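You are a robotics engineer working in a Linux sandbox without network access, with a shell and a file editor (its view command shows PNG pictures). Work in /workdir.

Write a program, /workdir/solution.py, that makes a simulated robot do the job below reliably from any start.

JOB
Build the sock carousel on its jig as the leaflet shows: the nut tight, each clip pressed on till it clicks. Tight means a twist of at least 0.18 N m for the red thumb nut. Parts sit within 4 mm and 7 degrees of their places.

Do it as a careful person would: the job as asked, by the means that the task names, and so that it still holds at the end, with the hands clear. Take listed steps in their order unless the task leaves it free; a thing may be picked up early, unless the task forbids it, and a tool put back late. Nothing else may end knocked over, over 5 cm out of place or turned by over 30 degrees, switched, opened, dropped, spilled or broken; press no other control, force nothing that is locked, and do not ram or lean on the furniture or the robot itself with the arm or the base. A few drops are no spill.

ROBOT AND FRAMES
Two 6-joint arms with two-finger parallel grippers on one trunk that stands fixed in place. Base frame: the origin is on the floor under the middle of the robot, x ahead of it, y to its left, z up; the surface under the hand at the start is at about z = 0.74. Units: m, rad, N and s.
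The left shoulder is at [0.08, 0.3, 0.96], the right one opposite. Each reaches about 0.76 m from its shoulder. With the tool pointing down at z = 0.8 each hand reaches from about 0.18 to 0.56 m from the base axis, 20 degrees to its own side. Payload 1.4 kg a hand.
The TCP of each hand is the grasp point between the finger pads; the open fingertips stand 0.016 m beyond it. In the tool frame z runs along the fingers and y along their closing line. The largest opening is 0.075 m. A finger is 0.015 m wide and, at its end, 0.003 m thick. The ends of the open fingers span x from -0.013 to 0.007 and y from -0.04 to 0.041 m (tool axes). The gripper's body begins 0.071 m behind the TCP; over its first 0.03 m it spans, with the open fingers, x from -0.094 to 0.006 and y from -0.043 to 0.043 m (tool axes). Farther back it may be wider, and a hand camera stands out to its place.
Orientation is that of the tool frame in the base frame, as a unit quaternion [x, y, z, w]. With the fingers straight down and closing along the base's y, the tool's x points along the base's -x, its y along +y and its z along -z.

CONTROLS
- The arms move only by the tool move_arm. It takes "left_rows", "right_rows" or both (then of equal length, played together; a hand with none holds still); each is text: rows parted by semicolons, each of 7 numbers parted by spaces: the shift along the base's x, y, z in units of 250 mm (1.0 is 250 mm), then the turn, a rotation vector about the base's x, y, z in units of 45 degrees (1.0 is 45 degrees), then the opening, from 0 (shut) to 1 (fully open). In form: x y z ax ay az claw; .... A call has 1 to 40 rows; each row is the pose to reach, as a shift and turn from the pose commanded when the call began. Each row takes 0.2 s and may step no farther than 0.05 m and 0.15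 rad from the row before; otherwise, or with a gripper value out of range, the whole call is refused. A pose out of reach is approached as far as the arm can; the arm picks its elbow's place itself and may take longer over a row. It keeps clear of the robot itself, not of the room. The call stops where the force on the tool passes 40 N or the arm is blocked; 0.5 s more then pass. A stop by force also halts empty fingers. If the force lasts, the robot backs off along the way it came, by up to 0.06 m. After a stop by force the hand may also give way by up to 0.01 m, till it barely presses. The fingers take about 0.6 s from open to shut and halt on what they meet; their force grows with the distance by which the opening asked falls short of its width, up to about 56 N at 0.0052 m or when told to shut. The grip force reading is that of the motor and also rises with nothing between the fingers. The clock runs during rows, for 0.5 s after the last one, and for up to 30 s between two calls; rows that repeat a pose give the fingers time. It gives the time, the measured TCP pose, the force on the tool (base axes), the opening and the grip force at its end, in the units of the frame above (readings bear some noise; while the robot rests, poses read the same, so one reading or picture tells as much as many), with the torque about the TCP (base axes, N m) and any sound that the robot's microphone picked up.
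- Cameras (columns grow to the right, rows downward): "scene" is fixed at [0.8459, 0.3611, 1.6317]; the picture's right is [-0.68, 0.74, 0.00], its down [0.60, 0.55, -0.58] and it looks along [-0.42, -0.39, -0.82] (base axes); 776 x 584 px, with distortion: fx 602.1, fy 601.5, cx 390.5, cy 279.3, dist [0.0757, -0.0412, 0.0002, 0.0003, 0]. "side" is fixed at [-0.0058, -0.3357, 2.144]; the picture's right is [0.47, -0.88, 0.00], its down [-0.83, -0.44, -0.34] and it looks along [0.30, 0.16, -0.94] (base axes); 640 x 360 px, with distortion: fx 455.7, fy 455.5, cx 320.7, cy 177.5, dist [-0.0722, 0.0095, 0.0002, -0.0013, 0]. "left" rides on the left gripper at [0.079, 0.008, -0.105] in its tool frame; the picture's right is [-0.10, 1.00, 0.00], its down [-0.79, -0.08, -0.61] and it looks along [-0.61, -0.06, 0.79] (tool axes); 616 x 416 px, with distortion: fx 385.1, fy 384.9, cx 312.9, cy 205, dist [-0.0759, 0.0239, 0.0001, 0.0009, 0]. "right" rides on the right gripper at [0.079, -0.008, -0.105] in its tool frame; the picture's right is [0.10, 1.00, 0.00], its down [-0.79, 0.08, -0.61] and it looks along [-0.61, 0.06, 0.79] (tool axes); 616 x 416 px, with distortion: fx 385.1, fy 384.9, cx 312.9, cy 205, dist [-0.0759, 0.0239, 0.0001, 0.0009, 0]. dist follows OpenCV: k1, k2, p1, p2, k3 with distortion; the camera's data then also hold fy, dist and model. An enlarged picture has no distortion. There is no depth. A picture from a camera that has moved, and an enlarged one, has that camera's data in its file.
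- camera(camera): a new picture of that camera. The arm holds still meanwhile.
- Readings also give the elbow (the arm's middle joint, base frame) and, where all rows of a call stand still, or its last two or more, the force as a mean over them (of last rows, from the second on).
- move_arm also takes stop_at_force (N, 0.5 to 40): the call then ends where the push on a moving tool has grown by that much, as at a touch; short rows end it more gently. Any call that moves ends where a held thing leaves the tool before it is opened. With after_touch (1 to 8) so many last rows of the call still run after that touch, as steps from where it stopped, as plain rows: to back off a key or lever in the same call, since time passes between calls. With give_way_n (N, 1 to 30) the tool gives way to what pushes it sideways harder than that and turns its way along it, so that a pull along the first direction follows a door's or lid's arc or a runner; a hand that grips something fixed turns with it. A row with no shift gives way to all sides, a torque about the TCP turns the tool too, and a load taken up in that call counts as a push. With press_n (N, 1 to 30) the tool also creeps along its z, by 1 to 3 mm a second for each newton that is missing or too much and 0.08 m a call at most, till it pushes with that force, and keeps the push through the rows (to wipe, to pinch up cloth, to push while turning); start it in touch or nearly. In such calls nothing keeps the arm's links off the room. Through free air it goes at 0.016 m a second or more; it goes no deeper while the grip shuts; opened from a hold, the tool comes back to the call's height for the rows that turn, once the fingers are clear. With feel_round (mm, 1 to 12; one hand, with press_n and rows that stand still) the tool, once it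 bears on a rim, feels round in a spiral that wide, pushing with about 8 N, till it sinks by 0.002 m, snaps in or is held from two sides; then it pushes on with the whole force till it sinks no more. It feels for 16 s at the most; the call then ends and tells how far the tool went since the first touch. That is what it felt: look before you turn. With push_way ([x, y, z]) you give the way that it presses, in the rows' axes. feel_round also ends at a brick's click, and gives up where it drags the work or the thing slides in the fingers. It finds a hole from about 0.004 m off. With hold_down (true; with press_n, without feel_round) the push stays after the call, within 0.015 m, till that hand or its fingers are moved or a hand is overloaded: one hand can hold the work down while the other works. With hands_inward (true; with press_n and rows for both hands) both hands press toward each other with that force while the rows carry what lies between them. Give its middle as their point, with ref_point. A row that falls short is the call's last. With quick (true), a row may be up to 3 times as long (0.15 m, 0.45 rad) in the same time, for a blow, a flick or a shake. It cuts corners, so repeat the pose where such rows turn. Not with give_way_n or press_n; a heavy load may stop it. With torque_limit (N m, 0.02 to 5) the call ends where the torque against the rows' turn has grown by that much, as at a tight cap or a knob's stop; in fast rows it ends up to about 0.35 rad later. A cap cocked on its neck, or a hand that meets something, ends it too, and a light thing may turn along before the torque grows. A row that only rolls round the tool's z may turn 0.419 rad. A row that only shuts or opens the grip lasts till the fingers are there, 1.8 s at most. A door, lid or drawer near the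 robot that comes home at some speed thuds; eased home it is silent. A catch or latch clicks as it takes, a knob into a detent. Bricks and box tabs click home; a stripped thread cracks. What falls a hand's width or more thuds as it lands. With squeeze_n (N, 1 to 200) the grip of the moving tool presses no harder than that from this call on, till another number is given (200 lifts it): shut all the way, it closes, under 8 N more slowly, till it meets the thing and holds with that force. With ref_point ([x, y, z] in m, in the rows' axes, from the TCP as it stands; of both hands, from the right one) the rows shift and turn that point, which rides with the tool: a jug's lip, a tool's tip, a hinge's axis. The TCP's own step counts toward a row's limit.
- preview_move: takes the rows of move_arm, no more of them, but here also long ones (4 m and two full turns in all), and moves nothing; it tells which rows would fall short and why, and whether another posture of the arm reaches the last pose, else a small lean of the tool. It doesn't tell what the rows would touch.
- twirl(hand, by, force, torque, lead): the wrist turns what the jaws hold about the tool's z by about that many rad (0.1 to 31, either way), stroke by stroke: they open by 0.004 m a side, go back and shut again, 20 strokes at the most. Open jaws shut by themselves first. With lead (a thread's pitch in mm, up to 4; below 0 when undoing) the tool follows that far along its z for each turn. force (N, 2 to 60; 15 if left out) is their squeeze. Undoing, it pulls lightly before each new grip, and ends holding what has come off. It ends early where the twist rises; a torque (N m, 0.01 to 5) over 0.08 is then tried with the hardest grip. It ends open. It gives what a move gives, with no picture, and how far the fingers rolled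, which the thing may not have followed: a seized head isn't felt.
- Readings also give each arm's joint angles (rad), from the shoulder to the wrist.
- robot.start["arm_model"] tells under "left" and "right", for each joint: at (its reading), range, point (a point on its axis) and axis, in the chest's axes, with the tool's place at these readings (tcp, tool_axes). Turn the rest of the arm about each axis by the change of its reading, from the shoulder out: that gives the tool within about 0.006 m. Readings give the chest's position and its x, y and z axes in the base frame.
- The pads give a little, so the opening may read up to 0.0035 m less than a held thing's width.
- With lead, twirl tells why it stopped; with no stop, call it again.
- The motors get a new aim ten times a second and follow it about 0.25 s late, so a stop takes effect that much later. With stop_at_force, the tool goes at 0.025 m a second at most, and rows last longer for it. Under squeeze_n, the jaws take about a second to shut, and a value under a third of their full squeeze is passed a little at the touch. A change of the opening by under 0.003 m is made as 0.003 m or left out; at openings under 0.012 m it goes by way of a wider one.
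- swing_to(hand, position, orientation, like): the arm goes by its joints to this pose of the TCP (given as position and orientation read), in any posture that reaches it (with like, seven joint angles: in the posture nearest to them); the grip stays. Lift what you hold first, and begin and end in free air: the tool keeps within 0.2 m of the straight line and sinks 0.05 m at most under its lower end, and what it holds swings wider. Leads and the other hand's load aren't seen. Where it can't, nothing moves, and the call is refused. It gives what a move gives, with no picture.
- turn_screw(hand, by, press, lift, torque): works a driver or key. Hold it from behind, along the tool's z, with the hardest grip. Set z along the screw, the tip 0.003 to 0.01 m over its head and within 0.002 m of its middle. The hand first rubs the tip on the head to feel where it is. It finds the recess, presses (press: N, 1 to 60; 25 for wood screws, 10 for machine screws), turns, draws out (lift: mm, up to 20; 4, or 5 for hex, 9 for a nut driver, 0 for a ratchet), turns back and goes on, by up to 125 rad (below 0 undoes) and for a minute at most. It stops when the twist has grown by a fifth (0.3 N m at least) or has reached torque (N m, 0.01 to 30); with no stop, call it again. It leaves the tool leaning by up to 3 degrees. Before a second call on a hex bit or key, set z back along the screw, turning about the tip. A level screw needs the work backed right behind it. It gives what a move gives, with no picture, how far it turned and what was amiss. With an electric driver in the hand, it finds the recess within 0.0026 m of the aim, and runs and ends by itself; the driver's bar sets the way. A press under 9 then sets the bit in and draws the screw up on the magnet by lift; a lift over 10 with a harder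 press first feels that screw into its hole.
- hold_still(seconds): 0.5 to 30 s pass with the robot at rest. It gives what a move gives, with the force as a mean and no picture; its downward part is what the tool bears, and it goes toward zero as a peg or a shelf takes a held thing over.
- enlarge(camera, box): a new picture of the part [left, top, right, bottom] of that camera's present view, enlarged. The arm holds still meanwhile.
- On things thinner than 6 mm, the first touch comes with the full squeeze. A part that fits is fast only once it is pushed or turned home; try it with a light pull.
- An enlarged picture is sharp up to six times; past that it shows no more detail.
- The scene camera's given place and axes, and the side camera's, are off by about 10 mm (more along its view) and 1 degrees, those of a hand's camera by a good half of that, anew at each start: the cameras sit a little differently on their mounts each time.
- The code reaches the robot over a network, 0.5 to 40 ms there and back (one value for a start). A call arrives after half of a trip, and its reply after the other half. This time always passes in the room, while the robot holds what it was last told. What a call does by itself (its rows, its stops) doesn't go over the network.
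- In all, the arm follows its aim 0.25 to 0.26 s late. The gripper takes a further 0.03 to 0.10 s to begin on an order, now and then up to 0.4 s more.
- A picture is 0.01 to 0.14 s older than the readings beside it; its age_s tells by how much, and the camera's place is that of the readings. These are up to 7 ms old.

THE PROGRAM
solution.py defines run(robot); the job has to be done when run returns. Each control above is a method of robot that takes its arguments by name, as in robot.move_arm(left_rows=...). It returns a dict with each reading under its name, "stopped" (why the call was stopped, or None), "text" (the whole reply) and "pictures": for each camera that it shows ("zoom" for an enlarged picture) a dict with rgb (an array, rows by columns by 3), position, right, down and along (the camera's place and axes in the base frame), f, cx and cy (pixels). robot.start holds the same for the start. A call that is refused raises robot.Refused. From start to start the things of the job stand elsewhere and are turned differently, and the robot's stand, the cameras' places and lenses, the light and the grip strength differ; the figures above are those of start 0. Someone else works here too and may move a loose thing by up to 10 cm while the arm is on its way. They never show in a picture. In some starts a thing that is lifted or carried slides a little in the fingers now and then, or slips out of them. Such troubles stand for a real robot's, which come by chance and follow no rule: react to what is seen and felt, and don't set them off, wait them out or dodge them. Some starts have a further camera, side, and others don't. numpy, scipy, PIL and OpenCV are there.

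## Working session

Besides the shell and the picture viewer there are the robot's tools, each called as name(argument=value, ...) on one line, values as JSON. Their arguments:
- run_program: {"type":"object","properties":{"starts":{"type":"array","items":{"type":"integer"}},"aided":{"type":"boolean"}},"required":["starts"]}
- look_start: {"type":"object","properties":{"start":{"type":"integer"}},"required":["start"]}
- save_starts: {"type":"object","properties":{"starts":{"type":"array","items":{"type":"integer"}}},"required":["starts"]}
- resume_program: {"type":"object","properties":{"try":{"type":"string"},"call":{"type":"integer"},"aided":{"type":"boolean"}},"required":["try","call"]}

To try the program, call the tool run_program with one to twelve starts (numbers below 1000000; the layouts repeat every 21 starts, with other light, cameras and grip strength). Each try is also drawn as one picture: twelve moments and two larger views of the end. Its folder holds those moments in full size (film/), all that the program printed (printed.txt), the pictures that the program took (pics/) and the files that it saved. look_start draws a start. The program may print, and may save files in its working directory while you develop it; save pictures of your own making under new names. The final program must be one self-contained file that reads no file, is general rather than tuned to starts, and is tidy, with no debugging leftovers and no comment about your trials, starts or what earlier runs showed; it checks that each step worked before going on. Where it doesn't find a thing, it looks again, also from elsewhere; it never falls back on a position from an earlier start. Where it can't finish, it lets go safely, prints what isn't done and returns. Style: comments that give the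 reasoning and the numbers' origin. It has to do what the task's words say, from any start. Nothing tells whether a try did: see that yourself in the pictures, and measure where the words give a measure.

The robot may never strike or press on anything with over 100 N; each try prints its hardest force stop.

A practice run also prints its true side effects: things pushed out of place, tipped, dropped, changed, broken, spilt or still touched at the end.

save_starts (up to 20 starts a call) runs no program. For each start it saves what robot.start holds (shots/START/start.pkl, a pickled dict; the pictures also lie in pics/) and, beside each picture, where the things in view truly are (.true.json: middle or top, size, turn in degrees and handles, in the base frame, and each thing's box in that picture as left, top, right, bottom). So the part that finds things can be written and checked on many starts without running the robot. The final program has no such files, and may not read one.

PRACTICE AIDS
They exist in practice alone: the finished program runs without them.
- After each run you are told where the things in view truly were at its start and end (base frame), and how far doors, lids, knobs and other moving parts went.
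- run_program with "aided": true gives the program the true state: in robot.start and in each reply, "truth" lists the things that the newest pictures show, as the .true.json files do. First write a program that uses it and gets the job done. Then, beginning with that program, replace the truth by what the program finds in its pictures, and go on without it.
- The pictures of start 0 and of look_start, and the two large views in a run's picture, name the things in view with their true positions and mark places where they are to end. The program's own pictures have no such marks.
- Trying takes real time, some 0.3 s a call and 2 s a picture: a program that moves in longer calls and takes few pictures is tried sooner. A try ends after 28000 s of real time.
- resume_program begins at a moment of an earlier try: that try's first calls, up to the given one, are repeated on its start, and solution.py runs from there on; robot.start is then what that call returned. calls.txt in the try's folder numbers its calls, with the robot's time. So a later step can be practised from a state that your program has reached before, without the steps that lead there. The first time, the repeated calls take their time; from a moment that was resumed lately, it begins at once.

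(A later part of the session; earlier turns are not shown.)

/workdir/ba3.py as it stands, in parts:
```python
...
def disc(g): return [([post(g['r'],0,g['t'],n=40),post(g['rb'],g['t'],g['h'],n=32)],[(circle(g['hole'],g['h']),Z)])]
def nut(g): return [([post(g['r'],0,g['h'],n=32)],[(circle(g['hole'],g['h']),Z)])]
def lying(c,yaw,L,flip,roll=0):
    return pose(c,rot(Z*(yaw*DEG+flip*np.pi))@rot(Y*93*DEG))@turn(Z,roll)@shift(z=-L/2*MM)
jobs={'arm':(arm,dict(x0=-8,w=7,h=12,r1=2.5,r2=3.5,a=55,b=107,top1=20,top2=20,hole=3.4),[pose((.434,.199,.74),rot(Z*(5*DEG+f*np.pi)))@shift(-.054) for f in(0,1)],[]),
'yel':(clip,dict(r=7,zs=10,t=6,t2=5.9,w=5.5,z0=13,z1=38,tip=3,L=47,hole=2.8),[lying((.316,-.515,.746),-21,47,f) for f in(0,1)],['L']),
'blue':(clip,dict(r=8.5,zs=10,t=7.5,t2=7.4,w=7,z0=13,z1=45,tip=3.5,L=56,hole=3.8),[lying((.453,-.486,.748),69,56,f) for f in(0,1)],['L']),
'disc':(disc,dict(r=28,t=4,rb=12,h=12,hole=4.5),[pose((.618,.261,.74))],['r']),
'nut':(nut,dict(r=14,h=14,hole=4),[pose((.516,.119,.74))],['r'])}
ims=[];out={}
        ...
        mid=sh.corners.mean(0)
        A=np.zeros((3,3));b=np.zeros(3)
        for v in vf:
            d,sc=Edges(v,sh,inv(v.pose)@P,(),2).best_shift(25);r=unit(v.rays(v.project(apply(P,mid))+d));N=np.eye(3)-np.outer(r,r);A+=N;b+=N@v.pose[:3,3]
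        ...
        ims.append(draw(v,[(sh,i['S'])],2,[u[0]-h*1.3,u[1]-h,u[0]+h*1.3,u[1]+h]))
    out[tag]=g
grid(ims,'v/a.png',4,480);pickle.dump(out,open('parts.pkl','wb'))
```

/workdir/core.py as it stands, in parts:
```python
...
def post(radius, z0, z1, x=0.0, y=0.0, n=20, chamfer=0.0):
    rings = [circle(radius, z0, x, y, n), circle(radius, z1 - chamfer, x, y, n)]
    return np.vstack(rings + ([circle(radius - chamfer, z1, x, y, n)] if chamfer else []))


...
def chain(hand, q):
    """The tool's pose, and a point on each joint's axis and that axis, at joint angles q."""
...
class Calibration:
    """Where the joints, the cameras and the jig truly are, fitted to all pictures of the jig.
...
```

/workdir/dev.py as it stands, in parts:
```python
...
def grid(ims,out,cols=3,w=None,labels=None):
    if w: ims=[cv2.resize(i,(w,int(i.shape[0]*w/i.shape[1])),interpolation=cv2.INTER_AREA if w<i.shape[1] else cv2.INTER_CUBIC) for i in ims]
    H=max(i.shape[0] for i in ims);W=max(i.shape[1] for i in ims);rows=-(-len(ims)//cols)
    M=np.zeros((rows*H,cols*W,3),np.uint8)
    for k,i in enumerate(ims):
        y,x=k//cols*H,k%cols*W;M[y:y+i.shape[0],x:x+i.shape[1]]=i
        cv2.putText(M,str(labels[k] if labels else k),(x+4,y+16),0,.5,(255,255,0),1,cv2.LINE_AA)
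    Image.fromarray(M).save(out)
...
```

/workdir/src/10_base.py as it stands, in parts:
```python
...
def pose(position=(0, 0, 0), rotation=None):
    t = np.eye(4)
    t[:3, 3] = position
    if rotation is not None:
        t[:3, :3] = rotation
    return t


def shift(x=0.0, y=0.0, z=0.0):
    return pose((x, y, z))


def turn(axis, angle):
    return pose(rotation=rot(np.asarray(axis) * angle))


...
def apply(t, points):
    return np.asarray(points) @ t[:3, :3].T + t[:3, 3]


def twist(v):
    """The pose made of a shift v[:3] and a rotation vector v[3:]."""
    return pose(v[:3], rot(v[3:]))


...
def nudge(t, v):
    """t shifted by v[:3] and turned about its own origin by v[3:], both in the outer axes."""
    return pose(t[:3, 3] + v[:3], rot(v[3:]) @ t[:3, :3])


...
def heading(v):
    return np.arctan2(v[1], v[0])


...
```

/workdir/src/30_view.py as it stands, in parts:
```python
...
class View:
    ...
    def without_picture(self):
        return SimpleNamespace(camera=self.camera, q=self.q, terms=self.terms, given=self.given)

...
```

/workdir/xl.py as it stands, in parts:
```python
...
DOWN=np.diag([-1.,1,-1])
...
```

View /workdir/v/a.png

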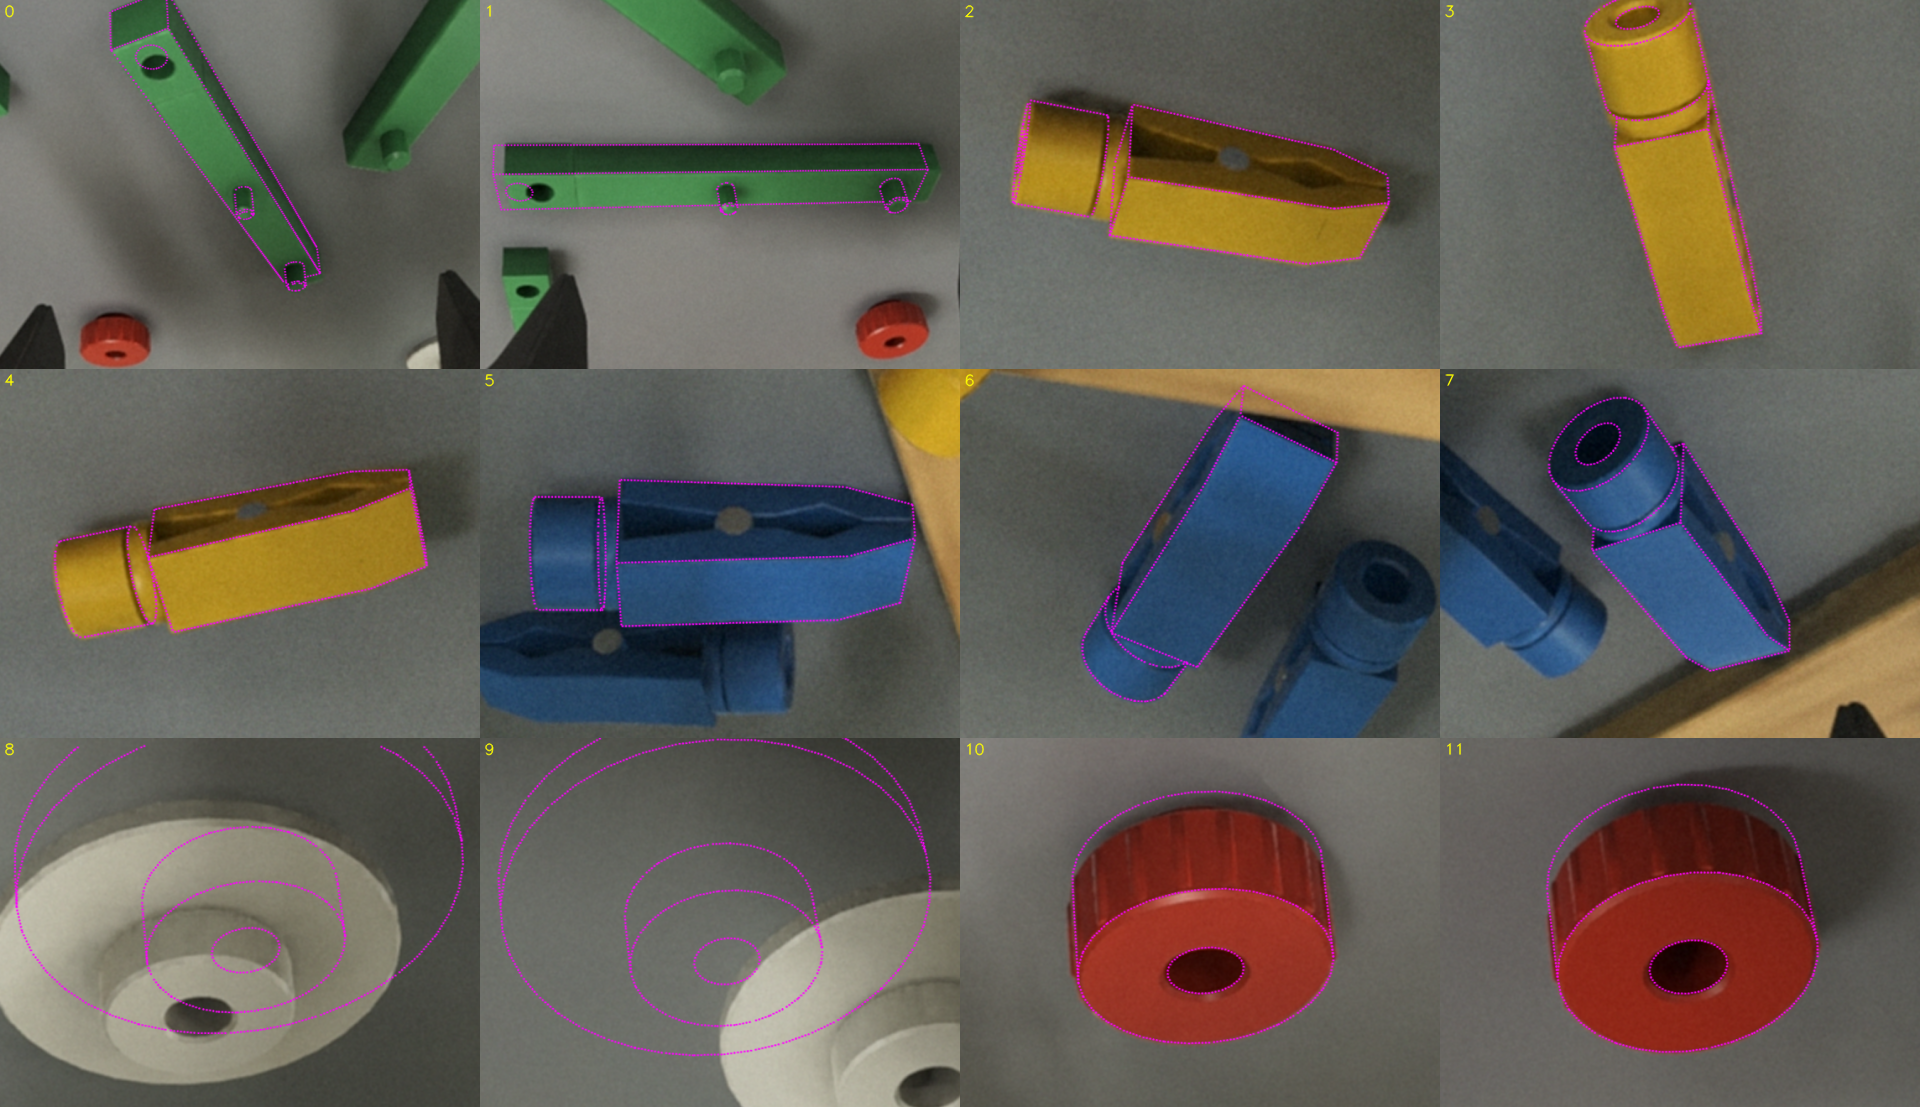

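```bash
cd /workdir; python3 - <<'EOF'
s=open('ba3.py').read()
s=s.replace("dict(x0=-8,w=7,h=12,r1=2.5,r2=3.5,a=55,b=107,top1=20,top2=20,hole=3.4),[pose((.434,.199,.74),rot(Z*(5*DEG+f*np.pi)))@shift(-.054) for f in(0,1)]","dict(x0=-9,w=7,h=11,r1=2.5,r2=3.5,a=51.5,b=103,top1=19,top2=19,hole=3.4),[pose((.4505,.189,.7365),rot(Z*(3.5*DEG)))@shift(-.053)]")
s=s.replace("pose((.618,.261,.74))","pose((.637,.250,.735))").replace("pose((.516,.119,.74))","pose((.5307,.108,.735))")
s=s.replace("[post(g['r'],0,g['h'],n=32)]","[post(g['r'],g['n'],g['h'],n=32),post(g['rn'],0,g['n'],n=24)]").replace("dict(r=14,h=14,hole=4)","dict(r=14,h=16,n=5.5,rn=9,hole=4)").replace("[pose((.5307,.108,.735))],['r']","[pose((.5307,.108,.735))],['r','h']")
s=s.replace("out[tag]=g","out[tag]=g;out[tag+'_s']=[(v.without_picture(),i['S'],mid,i['score']) for v,i in zip(vs,items)]")
s=s.replace("grid(ims,","grid(ims[:2]+ims[8:],").replace("'v/a.png',4,480","'v/a.png',3,480")
s=s.replace("        A=np.zeros((3,3));b=np.zeros(3)\n        for v in vf:","        A=np.eye(3)*1e-3;b=A@apply(P,mid)\n        for v in vf if tag!='arm' else []:")
open('ba3.py','w').write(s)
EOF
python3 ba3.py | awk '/^score/{l=$0;next}{if(l)print l;l="";print}'
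```

```text
arm 0.5287240769178473
score 0.756 {'x0': -8.61, 'w': 6.82, 'h': 10.72, 'r1': 2.46, 'r2': 3.4, 'a': 51.27, 'b': 101.75, 'top1': 18.83, 'top2': 18.87, 'hole': 3.5}
  centre [0.4501 0.1892 0.7467] [0.5242 0.3577 1.1964] [0.0129 0.0121 0.9998] [ 0.9979  0.0628 -0.0136]
yel 0.3559466485136178
score 0.704 {'r': 6.52, 'zs': 9.89, 't': 6.05, 't2': 5.0, 'w': 5.85, 'z0': 12.88, 'z1': 39.56, 'tip': 2.35, 'L': 47.0, 'hole': 2.65}
  centre [ 0.3119 -0.5259  0.7466] [0.9621 0.4135 0.2478] [ 0.9271 -0.3735 -0.0305] [-0.0405 -0.0189 -0.999 ]
blue 0.32696333913655046
score 0.663 {'r': 8.33, 'zs': 9.94, 't': 7.73, 't2': 6.43, 'w': 7.5, 'z0': 12.76, 'z1': 46.28, 'tip': 3.13, 'L': 56.0, 'hole': 3.72}
  centre [ 0.4499 -0.5016  0.745 ] [0.7056 0.9016 1.0215] [ 0.3858  0.92   -0.0685] [-0.036  -0.0592 -0.9976]
disc 0.05188926397970109
score 0.058 {'r': 28.0, 't': 5.67, 'rb': 11.68, 'h': 15.03, 'hole': 4.9}
  centre [0.6464 0.2451 0.7375] [1.9316 0.2935 1.7473] [ 0.0133 -0.0125  0.9998] [ 0.9999  0.0003 -0.0133]
nut 0.32209640175498067
score 0.635 {'r': 14.0, 'h': 16.0, 'n': 6.17, 'rn': 7.64, 'hole': 4.28}
  centre [0.5312 0.1067 0.7429] [0.5898 0.7564 0.8049] [-0.006  -0.0003  1.    ] [ 0.9998 -0.018   0.006 ]
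```

View /workdir/v/a.png

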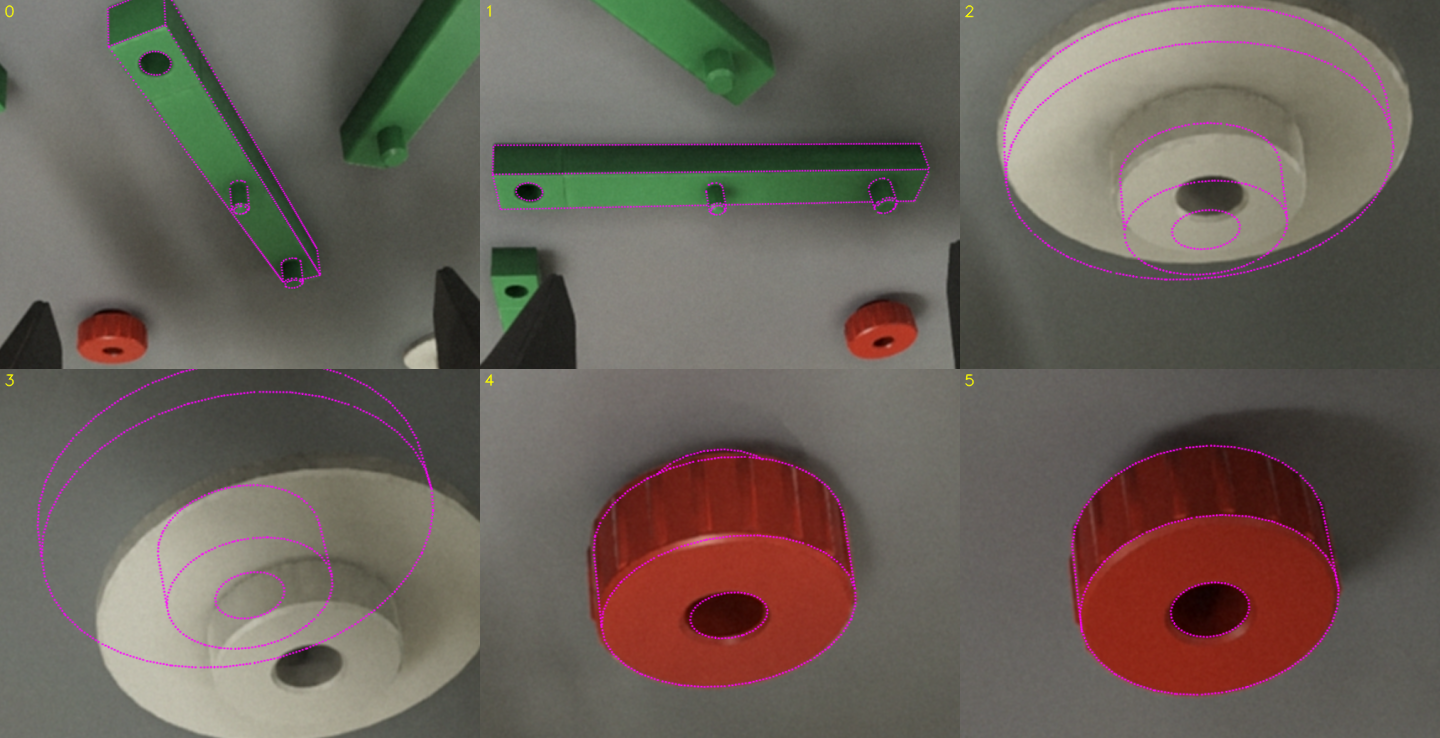

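```bash
cd /workdir; cat > kin3.py <<'EOF'
from cal1 import *
from scipy.optimize import least_squares
cal=pickle.load(open('cal0.pkl','rb'));parts=pickle.load(open('parts.pkl','rb'))
truth={'arm':(.434,.199,.75),'nut':(.516,.119,.748),'yel':(.316,-.515,.746),'blue':(.453,-.486,.748)}
def fkx(h,q,geo):
    pts,ax,t=xl.chain(h);T=np.eye(4)
    for j in range(6):
        T=T@pose(pts[j])@twist(geo[j])@turn(ax[j],q[j]-UPRIGHT[j])@pose(-pts[j])
    return T@pose(t,DOWN)
for h in SIDE:
  S=[(s[0],s[2]) for s in cal.sightings if s[0].camera==h]
  P=[(k,v,Sx,mid) for k in truth for v,Sx,mid,sc in parts[k+'_s'] if v.camera==h]
  for name in('plain','base xyz','base 6','links xyz','all'):
    g=np.full((6,6),1e-7)
    if name!='plain': g[0,:3]=.015
    if name in('base 6','all'): g[0,3:]=.01
    if name in('links xyz','all'): g[1:,:3]=.005
    if name=='all': g[1:,3:]=.01
    sig=np.r_[Calibration.JOINT_SPREAD.ravel(),[.005]*3,[.01]*3,.02,.02,.005,1e-5,1e-5,.1,g.ravel()]
    mean=np.r_[Calibration.JOINT_MEAN.ravel(),np.zeros(48)];fr=np.flatnonzero(sig>2e-4)
    def full(y): x=mean.copy();x[fr]+=y*sig[fr];return x
    def res(x):
        cam=lambda v:fkx(h,v.q+(x[:30].reshape(5,6)*v.terms).sum(0),x[42:].reshape(6,6))@MOUNT[h]@twist(x[30:36])
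        J=nudge(cal.jig,x[36:42])
        return np.array([gap(inv(cam(v))@J,s) for v,s in S]),np.array([apply(cam(v)@s,mid)-truth[k] for k,v,s,mid in P])
    def f(y):
        a,b=res(full(y));return np.r_[(a/([.0006]*3+[.0025]*3)).ravel(),b.ravel()/.0008,y]
    r=least_squares(f,np.zeros(len(fr)),max_nfev=5);x=full(r.x);a,b=res(x)
    print(h,name,'cost',round(r.cost),np.sqrt((a**2).mean(0))*np.r_[[1e3]*3,[57.3]*3],np.sqrt((b**2).mean(0))*1e3,'jig',nudge(cal.jig,x[36:42])[:3,3],round(heading(nudge(cal.jig,x[36:42])[:3,0])/DEG,2),'\n   off',x[:6]/DEG,'mount',x[30:33]*1e3)
    if name!='plain': print('   ',np.round(x[42:].reshape(6,6)*np.r_[[1e3]*3,[57.3]*3],1)[:1 if name[0]=='b' else 6,:3 if 'xyz' in name else 6].tolist())
EOF
OMP_NUM_THREADS=1 python3 kin3.py
```

```text
left plain cost 260 [0.6744 0.8245 0.8198 0.2433 0.2702 0.1327] [1.8344 1.0574 1.3749] jig [ 0.4664 -0.1004  0.8216] -1.42 
   off [ 0.9287 -2.9026  4.9326 -4.8035  1.2354  0.5213] mount [-0.4734  4.0145 -3.2216]
left base xyz cost 87 [0.5785 0.5473 0.5692 0.1035 0.1512 0.1141] [0.6292 0.5306 1.1184] jig [ 0.4641 -0.103   0.8225] -0.5 
   off [ 0.4782  0.051   0.181  -4.517   1.2127  0.3892] mount [-0.0925  1.3099  1.145 ]
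    [[-19.8, 1.1, 7.2]]
left base 6 cost 61 [0.4276 0.3452 0.5039 0.1143 0.111  0.0966] [0.5814 0.4297 0.9873] jig [ 0.4621 -0.1032  0.8198] -0.31 
   off [ 0.3412  0.3055  0.23   -4.6215  0.7871  0.8943] mount [0.1116 1.133  1.3128]
    [[-20.4, 1.7, 5.1, 0.2, -0.7, -0.1]]
left links xyz cost 65 [0.4515 0.4373 0.5568 0.1034 0.1172 0.1015] [0.571  0.4287 0.8711] jig [ 0.4627 -0.1016  0.8227] -0.31 
   off [ 0.3107  0.0393 -0.0944 -4.2541  1.3774  0.5445] mount [0.0824 1.3948 1.0299]
    [[-16.4, 3.2, 6.8], [-4.9, -0.2, 0.8], [0.7, -0.2, 0.1], [1.4, -0.2, -1.1], [0.5, -0.2, 0.1], [0.5, -3.6, 0.0]]
left all cost 56 [0.4057 0.3451 0.524  0.1104 0.1037 0.0884] [0.5654 0.4026 0.8738] jig [ 0.4617 -0.102   0.8206] -0.27 
   off [ 0.2402  0.0704 -0.0384 -3.8561  0.7891  0.8997] mount [0.1146 1.4444 0.9606]
    [[-19.1, 3.9, 5.3, 0.4, -0.4, -0.1], [-3.1, -0.7, 0.6, -0.1, 0.0, -0.1], [0.6, -0.7, 0.4, -0.0, -0.0, -0.0], [1.7, -0.7, -1.2, 0.0, -0.1, 0.1], [0.7, -0.7, -0.4, 0.1, -0.1, -0.2], [0.7, -1.2, 0.1, 0.1, -0.3, 0.0]]
right plain cost 107 [0.4793 0.5459 0.5853 0.1419 0.1821 0.1087] [0.9654 0.8156 1.4939] jig [ 0.464  -0.0981  0.8199] 1.01 
   off [ 0.1477 -0.8158  1.3789 -1.2791 -0.7644 -3.1555] mount [ 4.1844  3.4434 -6.6374]
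right base xyz cost 98 [0.4987 0.5464 0.4979 0.1351 0.1732 0.1262] [0.8065 0.7094 1.4648] jig [ 0.4626 -0.0967  0.8202] 1.02 
   off [ 0.2421 -0.4171  0.4177 -0.9227 -0.7691 -3.1416] mount [ 4.1317  3.4607 -6.5484]
    [[-3.3, 0.3, -0.4]]
right base 6 cost 60 [0.3317 0.4568 0.375  0.1084 0.1265 0.0927] [0.7183 0.7063 1.0729] jig [ 0.4604 -0.0983  0.8186] 0.7 
   off [ 0.2021  0.1997  0.2037 -0.9165 -1.1733 -2.7012] mount [ 3.843   3.0009 -6.0299]
    [[-5.4, -1.8, -1.4, -0.3, -0.9, 0.0]]
right links xyz cost 75 [0.3355 0.4639 0.3689 0.1142 0.1721 0.1272] [0.7886 0.7091 1.0821] jig [ 0.463  -0.0949  0.8211] 0.56 
   off [-0.116  -0.4099 -0.0906 -0.8484 -0.6581 -3.0963] mount [ 3.9104  0.616  -3.081 ]
    [[-5.4, 2.0, -0.5], [-1.9, -0.0, -0.1], [-1.7, -0.0, 0.1], [2.2, -0.0, 0.7], [1.6, -0.0, 0.8], [1.6, 2.8, 2.8]]
right all cost 50 [0.3058 0.4343 0.3245 0.0915 0.1234 0.0783] [0.7235 0.6837 0.8879] jig [ 0.463  -0.0961  0.8202] 0.11 
   off [-0.3098 -0.0238  0.0422 -0.658  -1.2158 -2.613 ] mount [ 3.8486  0.2421 -2.5622]
    [[-9.1, 1.8, -0.8, -0.2, -0.8, -0.1], [1.3, 0.4, -0.1, -0.0, -0.0, -0.1], [-0.4, 0.4, 0.6, -0.1, 0.0, 0.1], [2.5, 0.4, 0.0, -0.2, -0.0, -0.0], [1.4, 0.4, 1.2, 0.1, 0.0, 0.1], [1.4, 0.9, 2.2, 0.1, -0.1, 0.1]]
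```

```bash
cd /workdir; ls; wc -l src/*.py; cat build.py
```

```text
G.pkl
__pycache__
alltruth.pkl
ba1.pkl
ba1.py
ba2.py
ba3.py
build.py
cal0.pkl
cal1.py
cal8.pkl
core.py
dev.py
kin0.py
kin1.pkl
kin1.py
kin2.py
kin3.py
montage.py
parts.pkl
pics
runs
shots
solution.py
src
start0
stats.py
top0.py
v
xl.py
   83 src/10_base.py
   67 src/20_shape.py
  169 src/30_view.py
  192 src/40_arm.py
  511 total
import glob,sys
src=''.join(open(f).read() for f in sorted(glob.glob('/workdir/src/[0-9]*.py')))
open('/workdir/core.py','w').write(src)
```

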